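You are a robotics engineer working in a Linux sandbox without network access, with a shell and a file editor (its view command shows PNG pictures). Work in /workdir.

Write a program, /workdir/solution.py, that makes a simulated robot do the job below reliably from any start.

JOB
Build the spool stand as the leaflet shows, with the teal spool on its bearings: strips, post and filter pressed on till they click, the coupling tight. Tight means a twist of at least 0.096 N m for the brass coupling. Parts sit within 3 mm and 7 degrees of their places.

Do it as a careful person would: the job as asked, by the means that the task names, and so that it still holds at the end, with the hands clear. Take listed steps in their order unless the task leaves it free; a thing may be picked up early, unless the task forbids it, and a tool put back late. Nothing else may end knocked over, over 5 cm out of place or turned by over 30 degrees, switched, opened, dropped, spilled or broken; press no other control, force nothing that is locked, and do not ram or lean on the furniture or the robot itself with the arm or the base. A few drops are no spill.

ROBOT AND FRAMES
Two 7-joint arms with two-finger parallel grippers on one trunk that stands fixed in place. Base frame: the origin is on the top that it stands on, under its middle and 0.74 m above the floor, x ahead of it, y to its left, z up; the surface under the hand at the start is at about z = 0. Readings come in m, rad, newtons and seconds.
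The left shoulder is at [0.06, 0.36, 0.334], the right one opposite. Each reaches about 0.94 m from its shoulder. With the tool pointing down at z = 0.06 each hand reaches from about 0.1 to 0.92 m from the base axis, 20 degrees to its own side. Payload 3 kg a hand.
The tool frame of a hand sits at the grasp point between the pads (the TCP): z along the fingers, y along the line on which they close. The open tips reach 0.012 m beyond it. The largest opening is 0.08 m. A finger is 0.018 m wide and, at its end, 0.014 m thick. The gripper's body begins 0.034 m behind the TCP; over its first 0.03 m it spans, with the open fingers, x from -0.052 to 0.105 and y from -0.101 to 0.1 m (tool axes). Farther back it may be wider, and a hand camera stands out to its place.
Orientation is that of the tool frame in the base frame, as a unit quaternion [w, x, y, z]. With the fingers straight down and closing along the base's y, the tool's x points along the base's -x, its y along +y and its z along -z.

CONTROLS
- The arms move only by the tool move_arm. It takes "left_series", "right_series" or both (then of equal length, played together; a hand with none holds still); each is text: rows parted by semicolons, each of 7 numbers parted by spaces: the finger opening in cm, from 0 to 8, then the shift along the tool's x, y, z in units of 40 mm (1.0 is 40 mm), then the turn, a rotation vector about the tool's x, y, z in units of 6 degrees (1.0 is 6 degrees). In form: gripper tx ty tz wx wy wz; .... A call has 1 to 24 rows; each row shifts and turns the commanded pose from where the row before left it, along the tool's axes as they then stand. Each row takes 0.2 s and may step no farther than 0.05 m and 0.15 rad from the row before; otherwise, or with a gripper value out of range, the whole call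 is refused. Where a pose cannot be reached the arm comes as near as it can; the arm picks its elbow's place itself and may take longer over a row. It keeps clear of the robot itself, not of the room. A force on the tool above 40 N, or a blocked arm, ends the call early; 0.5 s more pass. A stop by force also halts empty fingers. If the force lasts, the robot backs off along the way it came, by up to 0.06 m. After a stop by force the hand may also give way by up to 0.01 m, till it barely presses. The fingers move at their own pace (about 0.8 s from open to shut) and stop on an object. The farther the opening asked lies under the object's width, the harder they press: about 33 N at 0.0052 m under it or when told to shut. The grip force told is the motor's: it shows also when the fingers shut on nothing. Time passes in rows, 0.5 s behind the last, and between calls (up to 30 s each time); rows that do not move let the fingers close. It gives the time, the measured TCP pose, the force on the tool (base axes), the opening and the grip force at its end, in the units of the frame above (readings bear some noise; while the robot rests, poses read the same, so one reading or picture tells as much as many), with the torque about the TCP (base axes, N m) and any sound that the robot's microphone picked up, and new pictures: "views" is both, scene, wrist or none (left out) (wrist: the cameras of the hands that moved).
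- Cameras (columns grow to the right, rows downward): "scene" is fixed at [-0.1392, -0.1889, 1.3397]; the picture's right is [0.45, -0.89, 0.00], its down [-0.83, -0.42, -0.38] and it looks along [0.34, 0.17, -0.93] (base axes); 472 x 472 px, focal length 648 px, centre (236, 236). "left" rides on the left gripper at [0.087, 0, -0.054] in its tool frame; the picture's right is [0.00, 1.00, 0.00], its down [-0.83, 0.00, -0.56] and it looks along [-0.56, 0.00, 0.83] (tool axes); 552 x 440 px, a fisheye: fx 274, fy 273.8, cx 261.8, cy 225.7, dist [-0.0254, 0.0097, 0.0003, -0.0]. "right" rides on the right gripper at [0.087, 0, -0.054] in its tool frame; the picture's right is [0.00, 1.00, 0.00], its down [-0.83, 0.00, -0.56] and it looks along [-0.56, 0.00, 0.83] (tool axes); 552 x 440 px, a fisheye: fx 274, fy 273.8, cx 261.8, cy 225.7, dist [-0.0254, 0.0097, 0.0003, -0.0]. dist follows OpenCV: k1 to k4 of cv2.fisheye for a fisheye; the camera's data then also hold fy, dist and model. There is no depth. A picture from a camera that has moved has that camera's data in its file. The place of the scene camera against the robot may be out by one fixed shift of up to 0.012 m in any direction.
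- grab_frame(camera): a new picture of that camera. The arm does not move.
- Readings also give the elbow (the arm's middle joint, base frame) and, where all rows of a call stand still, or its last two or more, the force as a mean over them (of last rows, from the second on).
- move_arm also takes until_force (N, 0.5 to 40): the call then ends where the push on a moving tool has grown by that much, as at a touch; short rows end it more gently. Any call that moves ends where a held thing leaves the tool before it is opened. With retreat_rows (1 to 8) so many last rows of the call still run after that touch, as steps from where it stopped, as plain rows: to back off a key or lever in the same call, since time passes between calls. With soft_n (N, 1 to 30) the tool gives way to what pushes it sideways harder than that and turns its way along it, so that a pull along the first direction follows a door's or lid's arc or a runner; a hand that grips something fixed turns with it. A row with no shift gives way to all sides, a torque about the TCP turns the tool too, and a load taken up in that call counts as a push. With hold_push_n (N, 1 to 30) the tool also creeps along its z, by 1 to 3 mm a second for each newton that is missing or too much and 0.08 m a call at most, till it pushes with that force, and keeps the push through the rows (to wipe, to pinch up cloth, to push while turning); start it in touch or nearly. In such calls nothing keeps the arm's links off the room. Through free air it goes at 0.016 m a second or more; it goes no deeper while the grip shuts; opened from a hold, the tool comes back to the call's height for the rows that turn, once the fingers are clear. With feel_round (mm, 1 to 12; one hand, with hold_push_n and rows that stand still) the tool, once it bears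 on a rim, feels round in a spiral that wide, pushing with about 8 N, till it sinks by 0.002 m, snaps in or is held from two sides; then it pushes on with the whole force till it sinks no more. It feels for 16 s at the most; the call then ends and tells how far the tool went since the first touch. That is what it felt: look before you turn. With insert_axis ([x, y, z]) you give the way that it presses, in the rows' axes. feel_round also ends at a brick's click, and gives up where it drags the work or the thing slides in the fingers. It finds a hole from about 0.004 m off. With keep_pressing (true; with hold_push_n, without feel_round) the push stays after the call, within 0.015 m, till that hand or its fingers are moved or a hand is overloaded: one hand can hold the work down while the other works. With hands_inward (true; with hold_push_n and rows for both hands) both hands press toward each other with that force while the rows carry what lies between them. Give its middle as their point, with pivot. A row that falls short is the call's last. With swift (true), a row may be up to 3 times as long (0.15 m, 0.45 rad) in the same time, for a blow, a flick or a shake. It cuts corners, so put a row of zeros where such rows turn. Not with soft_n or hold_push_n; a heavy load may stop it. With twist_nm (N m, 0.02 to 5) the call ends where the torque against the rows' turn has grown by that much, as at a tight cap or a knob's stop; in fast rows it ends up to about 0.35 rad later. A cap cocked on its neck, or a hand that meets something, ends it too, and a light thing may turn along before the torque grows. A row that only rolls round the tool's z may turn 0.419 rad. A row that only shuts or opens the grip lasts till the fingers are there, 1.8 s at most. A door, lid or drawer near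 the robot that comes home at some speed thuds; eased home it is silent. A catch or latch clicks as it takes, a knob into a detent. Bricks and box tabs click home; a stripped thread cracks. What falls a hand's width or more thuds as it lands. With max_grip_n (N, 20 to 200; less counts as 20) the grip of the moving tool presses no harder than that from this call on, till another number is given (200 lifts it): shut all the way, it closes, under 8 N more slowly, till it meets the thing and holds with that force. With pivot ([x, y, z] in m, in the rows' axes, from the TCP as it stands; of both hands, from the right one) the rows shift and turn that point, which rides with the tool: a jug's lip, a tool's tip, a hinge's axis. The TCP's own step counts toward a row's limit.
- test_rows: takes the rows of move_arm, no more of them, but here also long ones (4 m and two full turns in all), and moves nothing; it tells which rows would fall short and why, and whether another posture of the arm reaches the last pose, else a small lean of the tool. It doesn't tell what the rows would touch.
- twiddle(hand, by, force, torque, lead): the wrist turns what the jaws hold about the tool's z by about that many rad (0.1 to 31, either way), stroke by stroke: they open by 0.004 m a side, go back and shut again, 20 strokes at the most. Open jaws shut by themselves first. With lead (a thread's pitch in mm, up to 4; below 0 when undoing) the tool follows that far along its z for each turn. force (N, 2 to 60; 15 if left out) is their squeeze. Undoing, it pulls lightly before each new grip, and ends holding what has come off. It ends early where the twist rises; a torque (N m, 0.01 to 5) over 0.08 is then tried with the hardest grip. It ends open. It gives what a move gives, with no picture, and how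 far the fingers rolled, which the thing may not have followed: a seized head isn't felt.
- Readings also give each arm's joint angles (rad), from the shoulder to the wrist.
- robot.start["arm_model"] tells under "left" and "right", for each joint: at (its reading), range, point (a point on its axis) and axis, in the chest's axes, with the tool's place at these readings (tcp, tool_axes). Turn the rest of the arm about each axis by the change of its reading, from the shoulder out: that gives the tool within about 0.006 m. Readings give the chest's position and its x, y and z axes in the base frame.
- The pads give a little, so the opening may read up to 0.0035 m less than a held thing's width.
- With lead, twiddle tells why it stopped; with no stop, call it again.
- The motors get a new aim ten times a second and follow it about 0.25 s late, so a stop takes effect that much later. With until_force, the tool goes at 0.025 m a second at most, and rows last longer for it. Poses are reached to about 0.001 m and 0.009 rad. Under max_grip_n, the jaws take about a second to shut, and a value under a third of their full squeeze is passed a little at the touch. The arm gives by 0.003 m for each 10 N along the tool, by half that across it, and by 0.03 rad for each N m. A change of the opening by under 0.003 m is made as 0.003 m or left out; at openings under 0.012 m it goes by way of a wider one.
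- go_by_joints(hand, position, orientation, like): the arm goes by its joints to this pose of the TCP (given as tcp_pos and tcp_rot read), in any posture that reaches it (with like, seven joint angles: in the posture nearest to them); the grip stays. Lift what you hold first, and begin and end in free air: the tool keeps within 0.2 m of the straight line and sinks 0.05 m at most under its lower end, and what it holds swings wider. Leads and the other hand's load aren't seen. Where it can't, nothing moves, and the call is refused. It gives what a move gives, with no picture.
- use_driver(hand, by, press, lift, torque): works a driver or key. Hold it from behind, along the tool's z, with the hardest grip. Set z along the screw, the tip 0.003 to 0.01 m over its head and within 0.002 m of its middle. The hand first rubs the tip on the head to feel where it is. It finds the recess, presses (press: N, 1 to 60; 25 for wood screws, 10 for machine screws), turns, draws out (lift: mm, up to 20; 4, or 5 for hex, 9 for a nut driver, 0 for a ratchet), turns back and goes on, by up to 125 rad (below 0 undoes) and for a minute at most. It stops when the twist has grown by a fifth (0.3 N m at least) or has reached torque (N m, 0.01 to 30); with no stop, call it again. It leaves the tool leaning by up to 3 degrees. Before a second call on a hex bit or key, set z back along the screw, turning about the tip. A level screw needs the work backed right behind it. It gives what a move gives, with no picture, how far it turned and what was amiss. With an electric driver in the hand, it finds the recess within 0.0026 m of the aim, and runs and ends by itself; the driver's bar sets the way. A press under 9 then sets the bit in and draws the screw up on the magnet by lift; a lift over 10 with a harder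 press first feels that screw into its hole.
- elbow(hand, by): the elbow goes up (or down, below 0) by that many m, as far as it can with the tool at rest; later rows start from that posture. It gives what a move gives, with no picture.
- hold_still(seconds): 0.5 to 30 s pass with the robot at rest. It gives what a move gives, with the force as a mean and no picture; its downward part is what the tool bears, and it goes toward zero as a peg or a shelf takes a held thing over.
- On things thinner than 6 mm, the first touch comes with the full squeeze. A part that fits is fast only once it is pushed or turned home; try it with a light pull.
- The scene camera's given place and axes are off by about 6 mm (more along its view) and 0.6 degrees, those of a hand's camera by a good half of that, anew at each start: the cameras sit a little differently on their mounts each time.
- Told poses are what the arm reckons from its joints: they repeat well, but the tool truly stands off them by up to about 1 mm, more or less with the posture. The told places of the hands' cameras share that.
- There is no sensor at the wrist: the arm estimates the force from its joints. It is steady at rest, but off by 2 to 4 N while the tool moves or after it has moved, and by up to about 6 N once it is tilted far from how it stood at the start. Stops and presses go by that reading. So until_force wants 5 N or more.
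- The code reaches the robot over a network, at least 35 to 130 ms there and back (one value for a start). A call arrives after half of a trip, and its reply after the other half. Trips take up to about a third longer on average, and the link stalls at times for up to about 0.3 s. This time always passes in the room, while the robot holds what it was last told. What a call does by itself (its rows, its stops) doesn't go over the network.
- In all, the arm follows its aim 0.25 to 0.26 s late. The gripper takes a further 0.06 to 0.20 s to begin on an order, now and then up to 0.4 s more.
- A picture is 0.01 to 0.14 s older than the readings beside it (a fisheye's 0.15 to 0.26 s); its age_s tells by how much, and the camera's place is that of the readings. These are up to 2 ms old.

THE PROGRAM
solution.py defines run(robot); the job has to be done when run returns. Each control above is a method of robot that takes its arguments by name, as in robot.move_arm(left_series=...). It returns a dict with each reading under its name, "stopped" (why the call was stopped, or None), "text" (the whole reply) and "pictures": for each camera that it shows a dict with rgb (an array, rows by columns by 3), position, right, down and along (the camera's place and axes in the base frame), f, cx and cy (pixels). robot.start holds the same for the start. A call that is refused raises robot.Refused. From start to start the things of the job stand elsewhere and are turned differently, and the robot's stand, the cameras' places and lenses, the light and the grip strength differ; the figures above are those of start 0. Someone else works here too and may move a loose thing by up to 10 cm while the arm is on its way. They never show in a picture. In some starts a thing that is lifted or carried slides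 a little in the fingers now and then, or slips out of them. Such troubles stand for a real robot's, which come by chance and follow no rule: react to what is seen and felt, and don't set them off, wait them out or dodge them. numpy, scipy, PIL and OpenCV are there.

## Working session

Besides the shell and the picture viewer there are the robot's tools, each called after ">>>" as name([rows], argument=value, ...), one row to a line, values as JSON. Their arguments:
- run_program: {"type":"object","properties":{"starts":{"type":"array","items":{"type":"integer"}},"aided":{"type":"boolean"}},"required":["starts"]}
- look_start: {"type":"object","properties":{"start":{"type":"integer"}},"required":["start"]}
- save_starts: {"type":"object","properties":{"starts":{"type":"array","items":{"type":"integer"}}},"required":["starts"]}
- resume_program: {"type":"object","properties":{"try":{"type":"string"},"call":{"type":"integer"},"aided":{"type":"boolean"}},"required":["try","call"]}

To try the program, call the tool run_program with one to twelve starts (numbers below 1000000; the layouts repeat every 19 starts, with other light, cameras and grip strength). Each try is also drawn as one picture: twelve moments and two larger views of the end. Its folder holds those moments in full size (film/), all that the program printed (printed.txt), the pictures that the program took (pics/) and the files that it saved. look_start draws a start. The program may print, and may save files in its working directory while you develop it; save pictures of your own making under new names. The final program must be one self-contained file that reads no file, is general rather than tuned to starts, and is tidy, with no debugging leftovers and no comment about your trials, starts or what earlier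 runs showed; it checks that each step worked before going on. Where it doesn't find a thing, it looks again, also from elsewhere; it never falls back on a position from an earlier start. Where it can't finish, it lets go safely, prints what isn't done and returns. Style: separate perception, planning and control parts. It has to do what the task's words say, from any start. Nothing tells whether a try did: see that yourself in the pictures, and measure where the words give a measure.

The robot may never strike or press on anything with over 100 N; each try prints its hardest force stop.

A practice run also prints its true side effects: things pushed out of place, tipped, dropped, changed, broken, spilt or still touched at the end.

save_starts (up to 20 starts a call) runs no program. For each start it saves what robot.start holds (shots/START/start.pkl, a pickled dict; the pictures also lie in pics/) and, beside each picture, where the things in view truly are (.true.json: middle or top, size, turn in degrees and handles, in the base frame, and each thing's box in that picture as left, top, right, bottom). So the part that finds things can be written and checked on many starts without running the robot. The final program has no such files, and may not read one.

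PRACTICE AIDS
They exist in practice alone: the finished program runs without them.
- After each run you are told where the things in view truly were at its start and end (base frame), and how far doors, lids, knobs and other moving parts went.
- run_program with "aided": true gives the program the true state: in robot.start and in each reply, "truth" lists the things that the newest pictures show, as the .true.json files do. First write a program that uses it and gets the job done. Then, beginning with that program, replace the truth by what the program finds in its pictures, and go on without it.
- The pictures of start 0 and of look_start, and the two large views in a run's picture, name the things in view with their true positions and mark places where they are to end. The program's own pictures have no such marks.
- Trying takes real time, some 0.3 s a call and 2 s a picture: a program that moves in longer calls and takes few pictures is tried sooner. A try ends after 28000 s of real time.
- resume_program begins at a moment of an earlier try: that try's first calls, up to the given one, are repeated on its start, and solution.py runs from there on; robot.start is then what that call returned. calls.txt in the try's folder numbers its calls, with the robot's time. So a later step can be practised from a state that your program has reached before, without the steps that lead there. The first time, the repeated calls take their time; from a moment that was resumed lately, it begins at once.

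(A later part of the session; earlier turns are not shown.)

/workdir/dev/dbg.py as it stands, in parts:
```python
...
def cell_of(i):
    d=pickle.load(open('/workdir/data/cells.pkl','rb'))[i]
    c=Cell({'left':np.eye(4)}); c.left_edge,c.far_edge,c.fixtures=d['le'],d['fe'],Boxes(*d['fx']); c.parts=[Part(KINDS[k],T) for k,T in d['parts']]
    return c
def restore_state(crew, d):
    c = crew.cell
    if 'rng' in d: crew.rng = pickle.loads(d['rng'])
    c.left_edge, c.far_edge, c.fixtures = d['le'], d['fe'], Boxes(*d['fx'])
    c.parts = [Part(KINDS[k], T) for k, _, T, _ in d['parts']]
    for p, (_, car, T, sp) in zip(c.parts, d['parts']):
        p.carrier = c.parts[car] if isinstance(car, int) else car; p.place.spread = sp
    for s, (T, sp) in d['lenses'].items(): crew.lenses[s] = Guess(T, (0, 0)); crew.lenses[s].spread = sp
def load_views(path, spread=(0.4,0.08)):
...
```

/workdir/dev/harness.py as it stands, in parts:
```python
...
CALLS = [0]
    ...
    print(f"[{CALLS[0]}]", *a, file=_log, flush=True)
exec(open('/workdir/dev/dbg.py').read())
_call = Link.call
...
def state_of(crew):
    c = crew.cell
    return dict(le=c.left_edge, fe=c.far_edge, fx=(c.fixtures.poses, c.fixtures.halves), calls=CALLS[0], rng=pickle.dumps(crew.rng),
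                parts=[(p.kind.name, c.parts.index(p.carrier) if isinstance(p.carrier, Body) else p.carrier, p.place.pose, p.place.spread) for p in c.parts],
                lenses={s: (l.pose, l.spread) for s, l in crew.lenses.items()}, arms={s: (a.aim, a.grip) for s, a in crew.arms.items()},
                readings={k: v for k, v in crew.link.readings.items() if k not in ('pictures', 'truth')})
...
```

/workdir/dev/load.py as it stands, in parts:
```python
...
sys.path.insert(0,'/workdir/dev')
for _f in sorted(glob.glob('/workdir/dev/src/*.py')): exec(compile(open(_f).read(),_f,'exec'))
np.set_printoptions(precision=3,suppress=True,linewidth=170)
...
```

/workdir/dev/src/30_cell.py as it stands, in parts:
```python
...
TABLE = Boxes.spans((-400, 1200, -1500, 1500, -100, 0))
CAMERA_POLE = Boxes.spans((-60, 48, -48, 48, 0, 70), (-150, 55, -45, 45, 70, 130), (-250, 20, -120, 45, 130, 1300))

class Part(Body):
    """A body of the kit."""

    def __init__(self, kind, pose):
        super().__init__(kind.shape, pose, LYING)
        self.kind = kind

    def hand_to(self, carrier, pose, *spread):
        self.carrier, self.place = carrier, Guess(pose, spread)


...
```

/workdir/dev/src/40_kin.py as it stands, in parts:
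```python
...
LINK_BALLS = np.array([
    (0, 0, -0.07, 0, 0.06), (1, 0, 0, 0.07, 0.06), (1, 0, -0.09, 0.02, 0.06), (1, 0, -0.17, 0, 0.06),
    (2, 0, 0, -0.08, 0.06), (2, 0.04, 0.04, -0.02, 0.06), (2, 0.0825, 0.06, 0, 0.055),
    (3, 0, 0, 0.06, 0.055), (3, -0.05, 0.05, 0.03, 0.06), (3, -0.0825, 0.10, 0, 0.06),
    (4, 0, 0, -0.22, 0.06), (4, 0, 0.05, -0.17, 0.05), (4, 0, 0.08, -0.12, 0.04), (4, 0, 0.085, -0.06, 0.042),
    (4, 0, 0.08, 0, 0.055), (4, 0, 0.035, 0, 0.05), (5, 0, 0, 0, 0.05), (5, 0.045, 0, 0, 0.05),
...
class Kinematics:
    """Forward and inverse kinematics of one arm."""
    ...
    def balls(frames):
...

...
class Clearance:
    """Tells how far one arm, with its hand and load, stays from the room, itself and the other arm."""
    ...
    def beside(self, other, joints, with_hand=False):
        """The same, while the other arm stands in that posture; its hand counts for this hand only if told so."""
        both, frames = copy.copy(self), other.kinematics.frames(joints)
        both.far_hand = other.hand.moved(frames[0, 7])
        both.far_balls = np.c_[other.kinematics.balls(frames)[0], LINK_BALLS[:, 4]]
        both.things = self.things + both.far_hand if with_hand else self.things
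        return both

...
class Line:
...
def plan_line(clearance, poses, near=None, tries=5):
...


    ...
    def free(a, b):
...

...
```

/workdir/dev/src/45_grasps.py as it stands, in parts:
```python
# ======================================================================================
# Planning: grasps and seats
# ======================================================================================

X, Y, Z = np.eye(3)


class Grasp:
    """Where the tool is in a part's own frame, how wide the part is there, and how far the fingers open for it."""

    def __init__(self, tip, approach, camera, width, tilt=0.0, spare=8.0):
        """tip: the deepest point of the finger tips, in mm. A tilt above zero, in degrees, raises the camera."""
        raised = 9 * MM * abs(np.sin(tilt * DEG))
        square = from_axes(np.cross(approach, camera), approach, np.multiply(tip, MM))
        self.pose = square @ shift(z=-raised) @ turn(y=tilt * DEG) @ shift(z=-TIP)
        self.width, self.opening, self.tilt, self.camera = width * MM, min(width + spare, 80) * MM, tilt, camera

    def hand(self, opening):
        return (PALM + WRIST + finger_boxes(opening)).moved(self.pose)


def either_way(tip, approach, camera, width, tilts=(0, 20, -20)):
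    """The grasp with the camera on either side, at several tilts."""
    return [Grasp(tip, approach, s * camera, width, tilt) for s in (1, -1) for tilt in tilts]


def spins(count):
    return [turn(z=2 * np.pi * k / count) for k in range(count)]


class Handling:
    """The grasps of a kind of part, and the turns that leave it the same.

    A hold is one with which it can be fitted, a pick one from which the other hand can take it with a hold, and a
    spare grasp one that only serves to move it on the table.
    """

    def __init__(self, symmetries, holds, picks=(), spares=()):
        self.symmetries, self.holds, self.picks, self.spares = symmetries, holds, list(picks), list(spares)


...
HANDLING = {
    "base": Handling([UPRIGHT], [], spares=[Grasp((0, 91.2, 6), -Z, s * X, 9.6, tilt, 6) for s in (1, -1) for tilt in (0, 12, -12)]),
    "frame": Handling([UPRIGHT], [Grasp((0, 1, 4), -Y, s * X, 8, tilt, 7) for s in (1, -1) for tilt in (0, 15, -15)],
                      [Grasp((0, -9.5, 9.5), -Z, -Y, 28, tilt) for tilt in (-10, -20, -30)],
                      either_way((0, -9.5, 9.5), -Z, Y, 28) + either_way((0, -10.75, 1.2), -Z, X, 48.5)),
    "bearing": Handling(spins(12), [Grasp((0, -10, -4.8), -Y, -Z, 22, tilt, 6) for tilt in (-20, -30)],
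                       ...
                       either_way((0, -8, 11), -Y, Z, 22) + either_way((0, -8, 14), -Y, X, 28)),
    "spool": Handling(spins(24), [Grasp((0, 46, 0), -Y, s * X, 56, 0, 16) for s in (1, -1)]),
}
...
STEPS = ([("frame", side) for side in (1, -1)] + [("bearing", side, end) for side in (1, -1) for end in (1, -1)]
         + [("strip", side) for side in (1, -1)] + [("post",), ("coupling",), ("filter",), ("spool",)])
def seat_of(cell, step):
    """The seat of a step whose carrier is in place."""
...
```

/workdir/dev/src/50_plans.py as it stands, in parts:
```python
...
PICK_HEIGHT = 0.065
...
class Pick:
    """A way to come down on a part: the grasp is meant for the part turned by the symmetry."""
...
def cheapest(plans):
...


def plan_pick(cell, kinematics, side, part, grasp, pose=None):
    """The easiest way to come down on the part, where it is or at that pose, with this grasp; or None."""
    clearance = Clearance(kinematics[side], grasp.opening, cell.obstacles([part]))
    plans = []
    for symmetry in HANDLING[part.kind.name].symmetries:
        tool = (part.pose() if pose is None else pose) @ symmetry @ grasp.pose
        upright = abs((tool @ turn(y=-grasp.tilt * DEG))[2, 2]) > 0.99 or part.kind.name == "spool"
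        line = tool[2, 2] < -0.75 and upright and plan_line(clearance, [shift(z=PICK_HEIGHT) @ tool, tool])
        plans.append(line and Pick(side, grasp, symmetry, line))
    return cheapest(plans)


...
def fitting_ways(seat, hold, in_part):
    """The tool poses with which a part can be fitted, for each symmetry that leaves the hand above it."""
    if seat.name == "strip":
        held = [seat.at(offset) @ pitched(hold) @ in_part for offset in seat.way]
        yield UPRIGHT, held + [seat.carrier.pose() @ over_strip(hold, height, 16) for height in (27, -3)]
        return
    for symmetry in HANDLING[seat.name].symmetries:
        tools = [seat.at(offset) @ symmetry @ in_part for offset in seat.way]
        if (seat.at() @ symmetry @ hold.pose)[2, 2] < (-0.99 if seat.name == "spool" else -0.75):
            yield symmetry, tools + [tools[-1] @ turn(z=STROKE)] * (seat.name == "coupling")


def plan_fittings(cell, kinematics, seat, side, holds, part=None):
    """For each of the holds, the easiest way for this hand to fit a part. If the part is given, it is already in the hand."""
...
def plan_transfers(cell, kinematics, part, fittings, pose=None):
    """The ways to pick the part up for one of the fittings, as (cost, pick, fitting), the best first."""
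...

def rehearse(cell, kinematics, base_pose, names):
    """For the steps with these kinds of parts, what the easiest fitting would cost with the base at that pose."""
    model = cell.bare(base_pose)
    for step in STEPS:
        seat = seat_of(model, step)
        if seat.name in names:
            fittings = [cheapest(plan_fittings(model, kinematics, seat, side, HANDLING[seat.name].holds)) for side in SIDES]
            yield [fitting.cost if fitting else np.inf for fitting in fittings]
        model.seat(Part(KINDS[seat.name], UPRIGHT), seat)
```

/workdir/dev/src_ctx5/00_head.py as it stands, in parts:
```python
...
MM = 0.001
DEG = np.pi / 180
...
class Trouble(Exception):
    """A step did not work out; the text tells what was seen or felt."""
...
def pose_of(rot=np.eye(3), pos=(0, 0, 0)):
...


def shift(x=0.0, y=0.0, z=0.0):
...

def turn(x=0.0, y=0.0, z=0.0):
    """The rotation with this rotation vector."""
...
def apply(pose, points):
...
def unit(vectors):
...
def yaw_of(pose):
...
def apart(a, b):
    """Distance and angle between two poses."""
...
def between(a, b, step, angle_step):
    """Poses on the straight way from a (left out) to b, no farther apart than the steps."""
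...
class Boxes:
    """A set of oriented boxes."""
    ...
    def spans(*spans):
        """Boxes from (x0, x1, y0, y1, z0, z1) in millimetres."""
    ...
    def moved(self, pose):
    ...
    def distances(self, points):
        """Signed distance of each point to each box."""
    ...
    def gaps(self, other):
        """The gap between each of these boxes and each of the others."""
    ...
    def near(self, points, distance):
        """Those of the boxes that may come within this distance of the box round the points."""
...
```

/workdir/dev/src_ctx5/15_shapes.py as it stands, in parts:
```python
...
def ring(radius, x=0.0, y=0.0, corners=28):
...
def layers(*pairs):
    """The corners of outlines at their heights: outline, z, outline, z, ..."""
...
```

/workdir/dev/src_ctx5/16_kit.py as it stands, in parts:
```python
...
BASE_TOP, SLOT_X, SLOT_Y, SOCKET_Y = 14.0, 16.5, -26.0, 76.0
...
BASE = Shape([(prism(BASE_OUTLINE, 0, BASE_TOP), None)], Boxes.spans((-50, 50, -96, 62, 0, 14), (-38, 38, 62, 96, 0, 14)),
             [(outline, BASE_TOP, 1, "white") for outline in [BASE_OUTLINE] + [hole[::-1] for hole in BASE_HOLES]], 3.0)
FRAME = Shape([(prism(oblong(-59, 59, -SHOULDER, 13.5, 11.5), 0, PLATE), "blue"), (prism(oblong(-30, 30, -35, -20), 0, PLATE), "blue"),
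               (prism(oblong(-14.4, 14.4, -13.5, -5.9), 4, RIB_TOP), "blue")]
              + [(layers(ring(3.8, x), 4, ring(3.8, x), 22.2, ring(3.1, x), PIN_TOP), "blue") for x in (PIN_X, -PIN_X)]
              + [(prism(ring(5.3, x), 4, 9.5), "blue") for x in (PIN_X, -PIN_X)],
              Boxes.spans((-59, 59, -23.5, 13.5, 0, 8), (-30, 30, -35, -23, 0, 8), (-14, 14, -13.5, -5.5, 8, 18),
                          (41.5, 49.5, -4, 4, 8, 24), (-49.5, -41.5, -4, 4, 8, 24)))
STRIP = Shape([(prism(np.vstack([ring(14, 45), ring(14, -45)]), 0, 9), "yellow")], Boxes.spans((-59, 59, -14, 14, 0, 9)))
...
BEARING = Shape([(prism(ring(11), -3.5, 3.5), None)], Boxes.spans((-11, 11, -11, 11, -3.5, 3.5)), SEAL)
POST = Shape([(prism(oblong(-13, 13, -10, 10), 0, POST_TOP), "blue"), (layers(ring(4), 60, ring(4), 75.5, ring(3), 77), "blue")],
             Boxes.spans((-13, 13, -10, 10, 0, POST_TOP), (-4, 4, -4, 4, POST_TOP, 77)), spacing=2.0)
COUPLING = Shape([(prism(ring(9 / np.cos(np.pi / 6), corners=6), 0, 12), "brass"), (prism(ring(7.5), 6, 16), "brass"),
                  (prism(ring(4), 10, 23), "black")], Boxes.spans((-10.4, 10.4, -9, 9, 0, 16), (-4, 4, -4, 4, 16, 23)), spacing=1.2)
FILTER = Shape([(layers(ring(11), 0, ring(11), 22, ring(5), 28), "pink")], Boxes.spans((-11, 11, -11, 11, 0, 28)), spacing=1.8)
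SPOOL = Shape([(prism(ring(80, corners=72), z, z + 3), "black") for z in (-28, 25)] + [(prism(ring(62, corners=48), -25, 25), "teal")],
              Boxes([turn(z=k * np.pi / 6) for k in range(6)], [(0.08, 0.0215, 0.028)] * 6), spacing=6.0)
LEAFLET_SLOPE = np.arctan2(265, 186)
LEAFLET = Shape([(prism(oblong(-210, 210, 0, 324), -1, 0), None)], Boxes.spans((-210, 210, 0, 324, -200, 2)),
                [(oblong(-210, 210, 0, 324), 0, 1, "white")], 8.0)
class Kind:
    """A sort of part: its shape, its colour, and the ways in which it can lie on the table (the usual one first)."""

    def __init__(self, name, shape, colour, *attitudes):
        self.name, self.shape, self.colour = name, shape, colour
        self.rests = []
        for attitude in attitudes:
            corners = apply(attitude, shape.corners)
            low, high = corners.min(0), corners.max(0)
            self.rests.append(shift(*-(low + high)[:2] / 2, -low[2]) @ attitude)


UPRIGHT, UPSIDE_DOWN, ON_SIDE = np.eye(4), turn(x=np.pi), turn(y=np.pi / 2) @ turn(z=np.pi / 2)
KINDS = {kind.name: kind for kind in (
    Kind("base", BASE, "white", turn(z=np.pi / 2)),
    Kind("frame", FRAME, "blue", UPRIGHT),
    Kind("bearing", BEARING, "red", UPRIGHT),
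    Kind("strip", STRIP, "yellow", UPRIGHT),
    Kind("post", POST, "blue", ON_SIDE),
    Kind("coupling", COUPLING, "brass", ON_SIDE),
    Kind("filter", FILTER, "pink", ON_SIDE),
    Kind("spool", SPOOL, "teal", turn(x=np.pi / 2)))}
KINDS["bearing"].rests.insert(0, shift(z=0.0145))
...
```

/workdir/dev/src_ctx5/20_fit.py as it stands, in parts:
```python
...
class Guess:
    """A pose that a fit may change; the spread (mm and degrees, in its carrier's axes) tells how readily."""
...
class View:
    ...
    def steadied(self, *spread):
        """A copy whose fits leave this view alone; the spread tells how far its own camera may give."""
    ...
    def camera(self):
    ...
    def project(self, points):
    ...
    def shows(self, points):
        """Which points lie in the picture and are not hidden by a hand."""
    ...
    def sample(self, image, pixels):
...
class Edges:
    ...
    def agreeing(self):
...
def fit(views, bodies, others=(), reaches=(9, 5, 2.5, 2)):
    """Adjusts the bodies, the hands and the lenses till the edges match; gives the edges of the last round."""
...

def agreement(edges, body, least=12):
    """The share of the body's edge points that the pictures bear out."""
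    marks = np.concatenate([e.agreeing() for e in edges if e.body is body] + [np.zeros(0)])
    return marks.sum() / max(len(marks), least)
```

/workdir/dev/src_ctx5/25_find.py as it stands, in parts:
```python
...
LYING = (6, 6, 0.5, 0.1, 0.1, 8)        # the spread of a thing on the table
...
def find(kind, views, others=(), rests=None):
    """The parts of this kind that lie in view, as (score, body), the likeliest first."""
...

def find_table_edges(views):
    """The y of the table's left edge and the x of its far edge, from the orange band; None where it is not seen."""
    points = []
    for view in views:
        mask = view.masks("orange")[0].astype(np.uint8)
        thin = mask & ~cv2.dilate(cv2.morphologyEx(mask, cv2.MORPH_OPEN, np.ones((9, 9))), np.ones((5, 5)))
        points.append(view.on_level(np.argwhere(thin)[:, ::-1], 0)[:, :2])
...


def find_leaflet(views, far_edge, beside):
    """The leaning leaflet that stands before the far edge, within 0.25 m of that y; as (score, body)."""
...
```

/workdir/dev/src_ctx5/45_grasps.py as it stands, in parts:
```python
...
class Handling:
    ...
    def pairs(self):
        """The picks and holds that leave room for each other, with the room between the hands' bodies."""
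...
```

View /workdir/tmp/a.png

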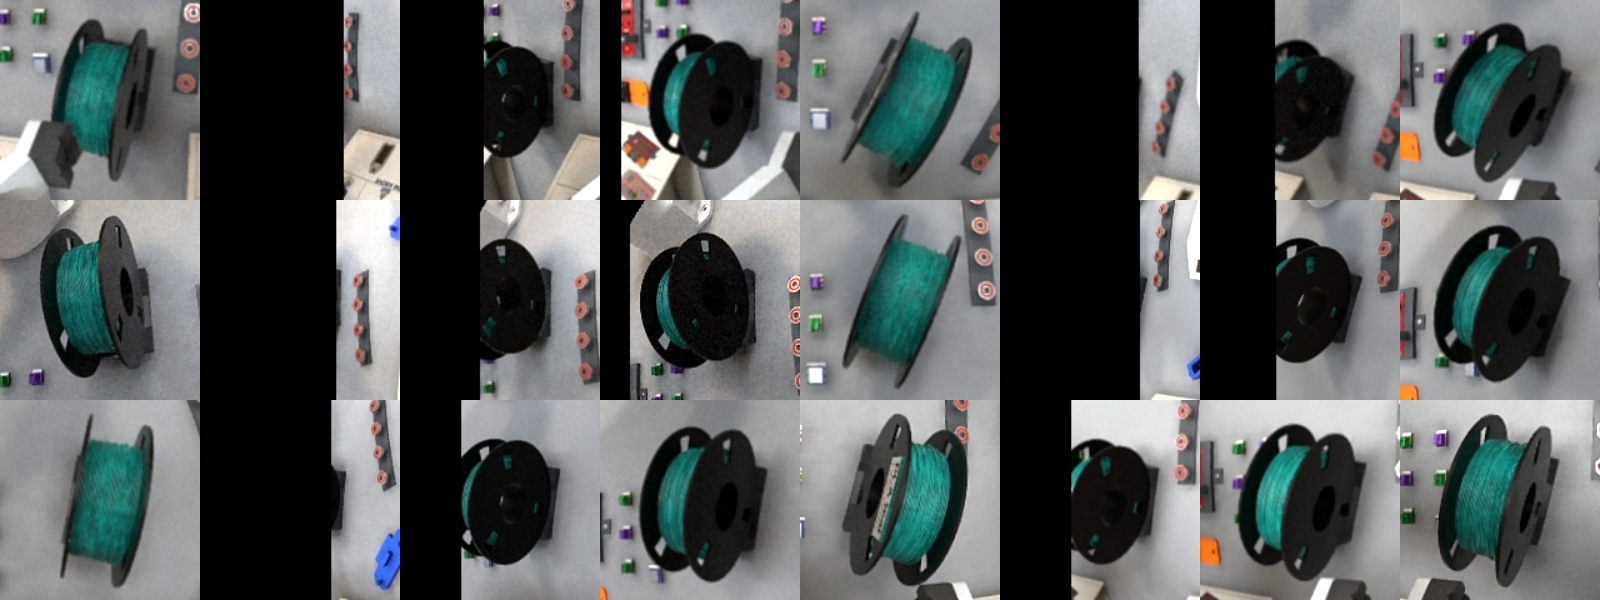

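```bash
cd /workdir; python3 - <<'EOF'
def sub(p, *pairs):
    p='/workdir/dev/src/'+p; s=open(p).read()
    for a,b in zip(pairs[::2],pairs[1::2]):
        assert a in s,(p,a); s=s.replace(a,b)
    open(p,'w').write(s)
def cut(p,a,b,new):
    p='/workdir/dev/src/'+p; s=open(p).read(); i=s.index(a); j=s.index(b,i) if b else len(s)
    open(p,'w').write(s[:i]+new+s[j:])
open('/workdir/dev/ed.py','w').write('''def sub(p, *pairs):
    p='/workdir/dev/src/'+p; s=open(p).read()
    for a,b in zip(pairs[::2],pairs[1::2]):
        assert a in s,(p,a); s=s.replace(a,b)
    open(p,'w').write(s)
def cut(p,a,b,new):
    p='/workdir/dev/src/'+p; s=open(p).read(); i=s.index(a); j=s.index(b,i) if b else len(s)
    open(p,'w').write(s[:i]+new+s[j:])
''')

sub('16_kit.py', '''    """A sort of part: its shape, its colour, and the ways in which it can lie on the table (the usual one first)."""

    def __init__(self, name, shape, colour, *attitudes):
        self.name, self.shape, self.colour = name, shape, colour
        self.rests = []
        for attitude in attitudes:
            corners = apply(attitude, shape.corners)
            low, high = corners.min(0), corners.max(0)
            self.rests.append(shift(*-(low + high)[:2] / 2, -low[2]) @ attitude)
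''','''    """A sort of part: how many the kit has, its shape and colour, and the ways in which it can lie (the usual one first)."""

    def __init__(self, name, count, shape, colour, *attitudes):
        self.name, self.count, self.shape, self.colour = name, count, shape, colour
        self.rests = [self.resting(attitude) for attitude in attitudes]

    def resting(self, attitude):
        """The pose in which it lies so on the table, with its middle over the origin."""
        corners = apply(attitude, self.shape.corners)
        low, high = corners.min(0), corners.max(0)
        return shift(*-(low + high)[:2] / 2, -low[2]) @ attitude
''',
'"base", BASE','"base", 1, BASE','"frame", FRAME','"frame", 2, FRAME','"bearing", BEARING','"bearing", 4, BEARING','"strip", STRIP','"strip", 2, STRIP',
'"post", POST','"post", 1, POST','"coupling", COUPLING','"coupling", 1, COUPLING','"filter", FILTER','"filter", 1, FILTER','"spool", SPOOL','"spool", 1, SPOOL')

cut('20_fit.py','def agreement(',None,'''def agreement(edges, body, least=12):
    """The share of the body's edge points that the pictures bear out."""
    marks = np.concatenate([e.agreeing() for e in edges if e.body is body] + [np.zeros(0)])
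    return marks.sum() / max(len(marks), least)


def in_sight(edges, body, least=16):
    return sum(len(e.index) for e in edges if e.body is body) >= least


def track(views, bodies, others, spreads):
    """Like fit; but a body of the spreads that is not borne out is sought farther off, within its spread."""
    edges = fit(views, bodies, others)
    for body, spread in spreads.items():
        before, place = agreement(edges, body), body.place
        if before < 0.75:
            body.place = Guess(place.prior, spread)
            fit([view.steadied() for view in views], [body], others, (24, 16, 10, 6, 3))
            if agreement(fit([view.steadied(0.7, 0.1) for view in views], [body], others, (3, 2)), body) < before + 0.05:
                body.place = place
            edges = fit(views, bodies, others)
    return edges


''')

sub('25_find.py','def find_table_edges(','''def label_side(views, spool):
    """Whether the spool's label is on the face towards which its axis points (1) or on the other (-1)."""
    best, side = 0, 1
    for view, face in itertools.product(views, (1, -1)):
        points = apply(spool.pose(), layers(ring(36), 28 * face, ring(44), 28 * face, ring(52), 28 * face) * MM)
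        facing = face * unit(view.camera[:3, 3] - spool.middle()) @ spool.pose()[:3, 2] * view.shows(points).mean() ** 4
        if facing > best:
            bright = view.sample(view.brightness, view.project(points)[None]) > 0.6
            best, side = facing, face if bright.mean() > 0.06 else -face
    return side


def find_table_edges(''')

cut('30_cell.py','class Part(',None,'''CHOCK = Boxes.spans((-54, 54, -84, -61, -38, 38))       # in the spool's axes
HOLDER = Boxes.spans((-22, 22, -22, 22, -14.5, -4))     # what stays of the holder under a bearing, in its axes

# How far seated parts may be off their places.
PLAY = {"frame": (0.2, 0.2, 0.1, 0.2, 1.5, 0.2), "post": (0.2, 0.3), "coupling": (0.2, 0.2, 0.6, 0.3, 0.3, 8)}


class Part(Body):
    """A body of the kit; while a hand holds it, with its grasp."""

    def __init__(self, kind, pose):
        super().__init__(kind.shape, pose, LYING)
        self.kind, self.name, self.grasp = kind, kind.name, None

    def hand_to(self, carrier, pose, *spread):
        self.carrier, self.place = carrier, Guess(pose, spread)

    def boxes(self):
        return self.shape.boxes.moved(self.pose())


class Cell:
    """The fixed obstacles and the parts."""

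    def __init__(self, hands):
        """Till the survey has told more, only the air between and above the hands counts as free."""
        self.left_edge = max(hands["left"][1, 3] + 0.125, 0.49)
        self.far_edge = max(hand[0, 3] for hand in hands.values()) + 0.07
        self.fixtures = Boxes.spans((100, 1200, -1500, 1500, 0, 190))
        self.stands = Boxes()   # the chock and the holder
        self.parts = []
        self.fitted = {}        # the part of each step that is done
        self.hints = []         # places near which lost parts may be

    @property
    def base(self):
        return self.of_kind("base")[0]

    def bare(self, base_pose):
        """A cell like this one with only the spool in it, and the base at that pose."""
        twin = copy.copy(self)
        twin.parts, twin.fitted = [Part(KINDS["base"], base_pose)] + self.of_kind("spool"), {}
        return twin

    def enter(self, kind, pose):
        part = Part(kind, pose)
        self.parts.append(part)
        if kind.name == "spool" or kind.name == "bearing" and pose[2, 3] > 0.01:
            self.stands = self.stands + (CHOCK if kind.name == "spool" else HOLDER).moved(pose)
        return part

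    def seat(self, part, seat, spin=UPRIGHT):
        part.hand_to(seat.carrier, seat.pose @ spin, *PLAY.get(part.name, (0, 0)))
        self.fitted[seat.step] = part

    def lose(self, part, near):
        """Forgets a part that is not where it was thought to be, and all that sat on it."""
        for other in [other for other in self.parts if other.carrier is part]:
            self.lose(other, near)
        self.parts.remove(part)
        self.fitted = {step: other for step, other in self.fitted.items() if other is not part}
        self.hints.append(np.array([near[0], near[1], 0]))

    def missing(self):
        return [kind for kind in KINDS.values() if len(self.of_kind(kind.name)) < kind.count]

    def of_kind(self, name):
        return [part for part in self.parts if part.name == name]

    def held_by(self, side):
        return next((part for part in self.parts if part.carrier == side), None)

    def lying(self, *names):
        """The parts on the table: all but the base, or those with these names."""
        return [part for part in self.parts if part.carrier is None and (part.name in names if names else part.name != "base")]

    def standing(self):
        return [part for part in self.parts if part.carrier not in SIDES]

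    def rails(self):
        """The frames in the base with what sits on them."""
        return [part for part in self.fitted.values() if part.name in ("frame", "bearing", "strip")]

    def room(self):
        walls = Boxes.spans((-400, 1200, self.left_edge / MM + 5, 2000, 0, 1500), (self.far_edge / MM + 5, 2000, -1500, 1500, 0, 1500))
        return CAMERA_POLE + walls + self.fixtures + self.stands

    def obstacles(self, without=(), table=TABLE):
        return sum((part.boxes() for part in self.standing() if part not in without), table + self.room())

    def is_open_table(self, body):
        """Whether a body lies on the table, clear of the fixtures and of the other parts."""
        middle = body.middle()
        others = [part for part in self.standing() if part.name != "base" or middle[2] < BASE_TOP * MM]
        boxes = sum((part.boxes() for part in others), self.fixtures + CAMERA_POLE)
        return -0.1 < middle[0] < self.far_edge and middle[1] < self.left_edge and boxes.distances(middle[None]).min() > 3 * MM


def furnish(cell, views, far_views):
    """Enters the walls, the leaflet, the base and the spool into the cell."""
    left_edge, far_edge = find_table_edges(views + far_views)
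    bases, spools = (find(KINDS[name], views) for name in ("base", "spool"))
    if None in (left_edge, far_edge) or not bases or bases[0][0] < 0.6 or not spools or spools[0][0] < 0.5:
        raise Trouble("the table's edges, the base or the spool are not in sight")
    base, spool = bases[0][1], spools[0][1]
    score, leaflet = find_leaflet(views, far_edge, base.middle()[1])
    if score < 0.4:
        raise Trouble("the leaflet is not in sight")
    # To the right of the spool lie the things of another job, with a leaflet of their own.
    corner = apply(leaflet.pose(), (0.21, 0, 0))
    other_leaflet = Boxes.spans((0, 900, 0, 324, -200, 2)).moved(shift(*corner) @ turn(z=-np.pi / 2) @ turn(x=LEAFLET_SLOPE))
    other_things = Boxes.spans((250, 600, -1200, spool.middle()[1] / MM - 75, 0, 45))
    cell.left_edge, cell.far_edge = left_edge, far_edge
    cell.fixtures = LEAFLET.boxes.moved(leaflet.pose()) + other_leaflet + other_things
    cell.enter(KINDS["base"], base.pose())
    cell.enter(KINDS["spool"], label_first(views, spool))


def label_first(views, spool):
    """The spool's pose with its axis towards its label."""
    return spool.pose() @ turn(y=np.pi * (label_side(views, spool) < 0))


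def find_loose(cell, kind, views, rests=None):
    """Enters the missing parts of this kind that the views show on the open table."""
    for score, body in find(kind, views, cell.standing(), rests):
        if score > 0.3 and kind in cell.missing() and cell.is_open_table(body):
            cell.enter(kind, label_first(views, body) if kind.name == "spool" else body.pose())


''')

sub('40_kin.py','''        """The same, while the other arm stands in that posture; its hand counts for this hand only if told so."""
        both, frames = copy.copy(self), other.kinematics.frames(joints)
        both.far_hand = other.hand.moved(frames[0, 7])
        both.far_balls = np.c_[other.kinematics.balls(frames)[0], LINK_BALLS[:, 4]]
''','''        """The same, while the other arm stands in those postures; its hand counts for this hand only if told so."""
        both, frames = copy.copy(self), other.kinematics.frames(joints)
        both.far_hand = sum((other.hand.moved(tool) for tool in frames[:, 7]), Boxes())
        both.far_balls = np.vstack([np.c_[balls, LINK_BALLS[:, 4]] for balls in other.kinematics.balls(frames)])
''')

sub('45_grasps.py','''spares=[Grasp((0, 91.2, 6), -Z, s * X, 9.6, tilt, 6) for s in (1, -1) for tilt in (0, 12, -12)]),''',
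 '''spares=[Grasp((0, 88, 2), -Z, s * Y, 65, tilt, 14) for s in (1, -1) for tilt in (0, 12, -12)]),''',
 '''Handling(spins(24), [Grasp((0, 46, 0), -Y, s * X, 56, 0, 16) for s in (1, -1)])''','''Handling([UPRIGHT], [Grasp((0, 46, 0), -Y, s * X, 56, tilt, 16) for s in (1, -1) for tilt in (0, 20)])''')
sub('50_plans.py','''        upright = abs((tool @ turn(y=-grasp.tilt * DEG))[2, 2]) > 0.99 or part.kind.name == "spool"
        line = tool[2, 2] < -0.75 and upright and plan_line(''','''        line = (tool @ turn(y=-grasp.tilt * DEG))[2, 2] < -0.95 and plan_line(''',
 '''(-0.99 if seat.name == "spool" else -0.75)''','-0.75','part.kind.name','part.name',
 '''        model.seat(Part(KINDS[seat.name], UPRIGHT), seat)''','''        model.parts.append(Part(KINDS[seat.name], UPRIGHT))
        model.seat(model.parts[-1], seat)''',
 '''def rehearse(''','''# ======================================================================================
# Planning: moving things on the table
# ======================================================================================

WORKPLACE = np.array([0.32, 0.08])      # where both arms work best
AT_EASE = 2.5                           # the cost up to which a fitting is easy


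def free_places(cell, part, attitude, keep_off=Boxes(), middle=(0.37, 0.14)):
    """Poses in which the part would lie in this attitude on a free piece of table, those near the middle first."""
    things, rest = cell.obstacles([part], Boxes()) + keep_off, part.kind.resting(attitude)
    spots = np.array(list(itertools.product(np.arange(0.2, 0.52, 0.03), np.arange(-0.18, cell.left_edge - 0.1, 0.03))))
    for spot in spots[np.argsort(np.linalg.norm(spots - middle, axis=1))]:
        for spin in spins(8):
            pose = shift(*spot) @ spin @ rest
            if part.shape.boxes.moved(pose).gaps(things).min() > 0.025:
                yield pose


def plan_put_down(cell, kinematics, side, part, grasp, pose):
    tool = pose @ grasp.pose
    return plan_line(Clearance(kinematics[side], grasp.opening, cell.obstacles([part])), [shift(z=PICK_HEIGHT) @ tool, tool])


def plan_shifting(cell, kinematics, part, cost_at, keep_off=Boxes(), wanted=5):
    """A way to lay the part elsewhere, at a pose whose cost_at is low: (cost, pick, pose), or None."""
    handling = HANDLING[part.name]
    picks = [plan_pick(cell, kinematics, side, part, grasp) for side in SIDES for grasp in handling.picks + handling.spares]
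    picks = sorted((pick for pick in picks if pick), key=lambda pick: pick.cost)[:8]
    plans = []
    for pose in itertools.islice(free_places(cell, part, pose_of(part.pose()[:3, :3]), keep_off), 300 * bool(picks)):
        cost = cost_at(pose)
        for pick in picks if np.isfinite(cost) else ():
            line = plan_put_down(cell, kinematics, pick.side, part, pick.grasp, pose @ pick.symmetry)
            if line:
                plans.append((cost + pick.cost + line.cost, pick, pose @ pick.symmetry))
                break
        if len(plans) >= wanted:
            break
    return min(plans, key=lambda plan: plan[0], default=None)


def swept(shape, start, goal):
    return sum((shape.boxes.moved(pose) for pose in between(start, goal, 0.015, 0.12)), Boxes())


def plan_drag(cell, kinematics, wanted=8):
    """If the base is badly placed for the work, where to drag it: (pick, pose, the parts in the way), or None."""
    def unease(pose):
        costs = rehearse(cell, kinematics, pose, ("bearing", "strip", "post", "coupling", "filter", "spool"))
        return sum(max(min(*cost, 50) - AT_EASE, 0) + 0.2 * min(*cost, 50) for cost in costs)

    base, start = cell.base, cell.base.pose()
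    loose = [part for part in cell.lying() if part.name not in ("spool", "bearing")]
    fixed = cell.obstacles([base] + loose, Boxes())
    options = []
    for x, y, yaw in itertools.product(np.arange(0.26, 0.39, 0.02), np.arange(-0.04, 0.2, 0.02), np.arange(-90, 91, 15) * DEG):
        goal = shift(x, y) @ turn(z=yaw + yaw_of(start))
        effort = 3 * apart(start, goal)[0] + 0.3 * abs(yaw)
        options.append((effort + 8 * np.linalg.norm((x, y) - WORKPLACE), effort, goal))
    best, plan, tried = unease(start), None, []
    for allowed in (0, 1, 2, 3):
        for _, effort, goal in sorted(options, key=lambda option: option[0]):
            if best < AT_EASE + 1.5 * allowed or len(tried) >= wanted * (allowed + 1):
                break
            if any(np.dot(apart(goal, other), (1, 0.07)) < 0.03 for other in tried):
                continue
            track_ = swept(BASE, start, goal)
            in_the_way = [part for part in loose if track_.gaps(part.boxes()).min() < 5 * MM]
            if len(in_the_way) != allowed or track_.gaps(fixed).min() < 3 * MM or BASE.boxes.moved(goal).gaps(fixed).min() < 0.015:
                continue
            things = cell.obstacles([base] + in_the_way)
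            lines = [(side, grasp, plan_line(Clearance(kinematics[side], grasp.opening, things), [
                shift(z=PICK_HEIGHT) @ start @ grasp.pose, start @ grasp.pose, goal @ grasp.pose]))
                for side in SIDES for grasp in HANDLING["base"].spares]
            pick = cheapest(line and Pick(side, grasp, UPRIGHT, line) for side, grasp, line in lines)
            if pick:
                tried.append(goal)
                cost = unease(goal) + effort + 0.2 * pick.cost + 1.5 * allowed
                if cost < best:
                    best, plan = cost, (pick, goal, in_the_way)
    return plan


def rehearse(''')
EOF
sed -i 's/track_/way/g' dev/src/50_plans.py
python3 - <<'EOF'
exec(open('/workdir/dev/ed.py').read())
s=open('/workdir/dev/dbg.py').read()
s=s.replace("c.parts=[Part(KINDS[k],T) for k,T in d['parts']]","[c.enter(KINDS[k],T if k!='spool' or T[1,2]<0 else T@turn(y=np.pi)) for k,T in d['parts']]")
s=s.replace("    for s, (T, sp) in d['lenses'].items()","""    if 'fitted' in d:
        c.fitted = {k: c.parts[i] for k, i in d['fitted'].items()}; c.stands = Boxes(*d['stands']); c.hints = d['hints']
        for p, g, pr in zip(c.parts, d['grasps'], d['priors']):
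            h = HANDLING[p.name]; p.grasp = None if g is None else (h.holds + h.picks + h.spares)[g]; p.place.prior = pr
    for s, (T, sp) in d['lenses'].items()""")
open('/workdir/dev/dbg.py','w').write(s)
s=open('/workdir/dev/harness.py').read()
s=s.replace("calls=CALLS[0],","""calls=CALLS[0], fitted={k: c.parts.index(p) for k, p in c.fitted.items()}, stands=(c.stands.poses, c.stands.halves), hints=c.hints,
                priors=[p.place.prior for p in c.parts], grasps=[p.grasp and (HANDLING[p.name].holds + HANDLING[p.name].picks + HANDLING[p.name].spares).index(p.grasp) for p in c.parts],""")
open('/workdir/dev/harness.py','w').write(s)
EOF
cat > dev/t_plan.py <<'EOF'
exec(open('/workdir/dev/load.py').read())
f=lambda v:'  - ' if v==np.inf else f'{v:4.1f}'
for i in map(int,sys.argv[1:]):
    c=cell_of(i); st=start(i); K={s:Kinematics(s,st) for s in SIDES}
    t=time.time(); out=f'{i:2d} '
    plan=plan_drag(c,K)
    if plan:
        pick,goal,way=plan; d,a=apart(c.base.pose(),goal)
        out+=f'drag {pick.side[0]}{pick.cost:.1f} {d/MM:.0f}mm {a/DEG:.0f}deg {[p.name for p in way]} '
        keep=swept(BASE,c.base.pose(),goal)
        for p in way:
            m=plan_shifting(c,K,p,lambda pose:0,keep)
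            if m: p.place.pose=m[2]
            else: out+='NOSHIFT '
        c.base.place.pose=goal
    out+=f'{time.time()-t:.0f}s |'
    for step in STEPS:
        seat=seat_of(c,step)
        F=[x for s in SIDES for x in plan_fittings(c,K,seat,s,HANDLING[seat.name].holds)]
        P=sorted([(*x,p) for p in c.lying(seat.name) for x in plan_transfers(c,K,p,F)[:1]],key=lambda x:x[0])
        part=P[0][3] if P else c.lying(seat.name)[0]
        out+=' '+step[0][:2]+(f'{P[0][0]:.1f}' if P else '-' if F else 'NOFIT')
        if F and (not P or P[0][0]>6):
            M=[(plan_shifting(c,K,p,lambda pose:min([x[0] for x in plan_transfers(c,K,p,F,pose)]+[np.inf])),p) for p in c.lying(seat.name)]
            M=sorted([m for m in M if m[0]],key=lambda m:m[0][0])
            out+=f'(sh{M[0][0][0]:.1f})' if M else '(NOSHIFT)'
            if M: part=M[0][1]
        c.seat(part,seat)
    print(out,f'{time.time()-t:.0f}s',flush=True)
EOF
export OMP_NUM_THREADS=1 OPENBLAS_NUM_THREADS=1; (python3 dev/t_plan.py 0 1 2 3 4 5 6 7 8 9 > tmp/p1.txt 2>&1 &  python3 dev/t_plan.py 10 11 12 13 14 15 16 17 18 > tmp/p2.txt 2>&1; wait); cat tmp/p1.txt tmp/p2.txt
```

```text
 0 drag r0.1 99mm 15deg [] 6s | fr0.4 fr0.6 be2.4 be-(sh5.7) be-(NOSHIFT) be-(NOSHIFT) st1.5 st-(NOSHIFT) po0.2 co2.0 fi-(sh0.8) sp0.3 12s
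 1 drag l0.1 142mm 60deg [] 6s | fr0.3 fr0.4 be2.6 be2.1 be1.3 be-(NOSHIFT) st-(NOSHIFT) st-(NOSHIFT) po0.9 co-(sh1.4) fi-(sh0.7) sp0.3 13s
 2 3s | fr0.6 fr2.0 be0.8 be0.8 be1.1 be1.1 st0.7 st0.8 po-(NOSHIFT) co1.0 fi0.5 sp0.4 9s
 3 3s | fr0.1 fr0.6 be0.9 be1.1 be1.1 be1.8 st0.7 st-(NOSHIFT) po0.7 co0.6 fi1.9 sp0.2 10s
 4 drag l0.1 134mm 75deg [] 6s | fr0.2 fr0.9 be1.1 be1.5 be0.8 be1.0 st0.7 st0.7 po0.2 co1.6 fi2.2 sp0.1 12s
 5 2s | fr0.1 fr1.1 be1.1 be1.4 be0.9 be-(NOSHIFT) st0.8 st-(NOSHIFT) po0.3 co-(sh0.4) fi0.6 sp0.2 8s
 6 3s | fr0.3 fr0.6 be1.0 be1.0 be0.8 be0.9 st0.7 st-(NOSHIFT) po0.2 co1.1 fi0.8 sp0.3 8s
 7 drag l0.2 81mm 0deg [] 5s | fr0.2 fr1.8 be0.7 be0.7 be1.8 be1.6 st0.6 st-(NOSHIFT) po0.4 co0.8 fi-(sh1.2) sp0.2 9s
 8 3s | fr-(sh0.6) fr-(sh1.4) be0.8 be0.8 be0.8 be1.0 st1.0 st1.0 po0.2 co-(sh1.2) fi0.7 sp0.2 9s
 9 drag r0.2 84mm 75deg [] 23s | fr0.6 fr0.6 be0.8 be1.2 be-(NOSHIFT) be-(NOSHIFT) st1.3 st-(NOSHIFT) po0.3 co-(sh1.2) fi2.3 sp0.3 27s
10 drag r0.1 120mm 0deg [] 5s | fr0.2 fr0.7 be0.8 be0.8 be1.5 be1.6 st0.8 st-(sh1.3) po0.3 co1.5 fi1.4 sp0.2 12s
11 drag l0.1 47mm 0deg [] 5s | fr0.2 fr0.7 be0.8 be0.9 be3.8 be1.6 st0.9 st-(NOSHIFT) po0.3 co-(sh1.0) fi0.6 sp0.4 10s
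12 3s | fr0.1 fr1.7 be1.2 be1.3 be0.9 be1.0 st1.5 st0.8 po0.5 co-(sh1.3) fi1.0 sp0.2 8s
13 drag l0.1 159mm 30deg [] 7s | fr0.3 fr-(sh0.5) be1.1 be1.3 be1.9 be2.2 st0.7 st-(NOSHIFT) po-(sh0.5) co-(NOSHIFT) fi-(sh0.7) sp0.2 13s
14 3s | fr0.4 fr3.8 be1.9 be2.4 be1.7 be1.8 st1.0 st1.2 po0.3 co0.7 fi0.5 sp0.2 7s
15 3s | fr0.6 fr0.7 be0.9 be1.0 be1.1 be1.6 st1.6 st-(sh1.5) po0.3 co0.6 fi-(sh1.2) sp0.2 10s
16 2s | fr1.1 fr1.2 be0.9 be0.8 be1.1 be2.0 st0.7 st-(NOSHIFT) po0.1 co0.9 fi0.7 sp0.2 7s
17 2s | fr1.2 fr2.0 be2.3 be1.0 be1.9 be3.4 st0.6 st-(NOSHIFT) po-(sh0.9) co-(sh2.3) fi1.4 sp0.2 6s
18 3s | fr0.1 fr0.2 be1.1 be0.9 be0.9 be1.0 st0.8 st-(NOSHIFT) po0.4 co-(sh1.0) fi0.7 sp0.1 8s
```

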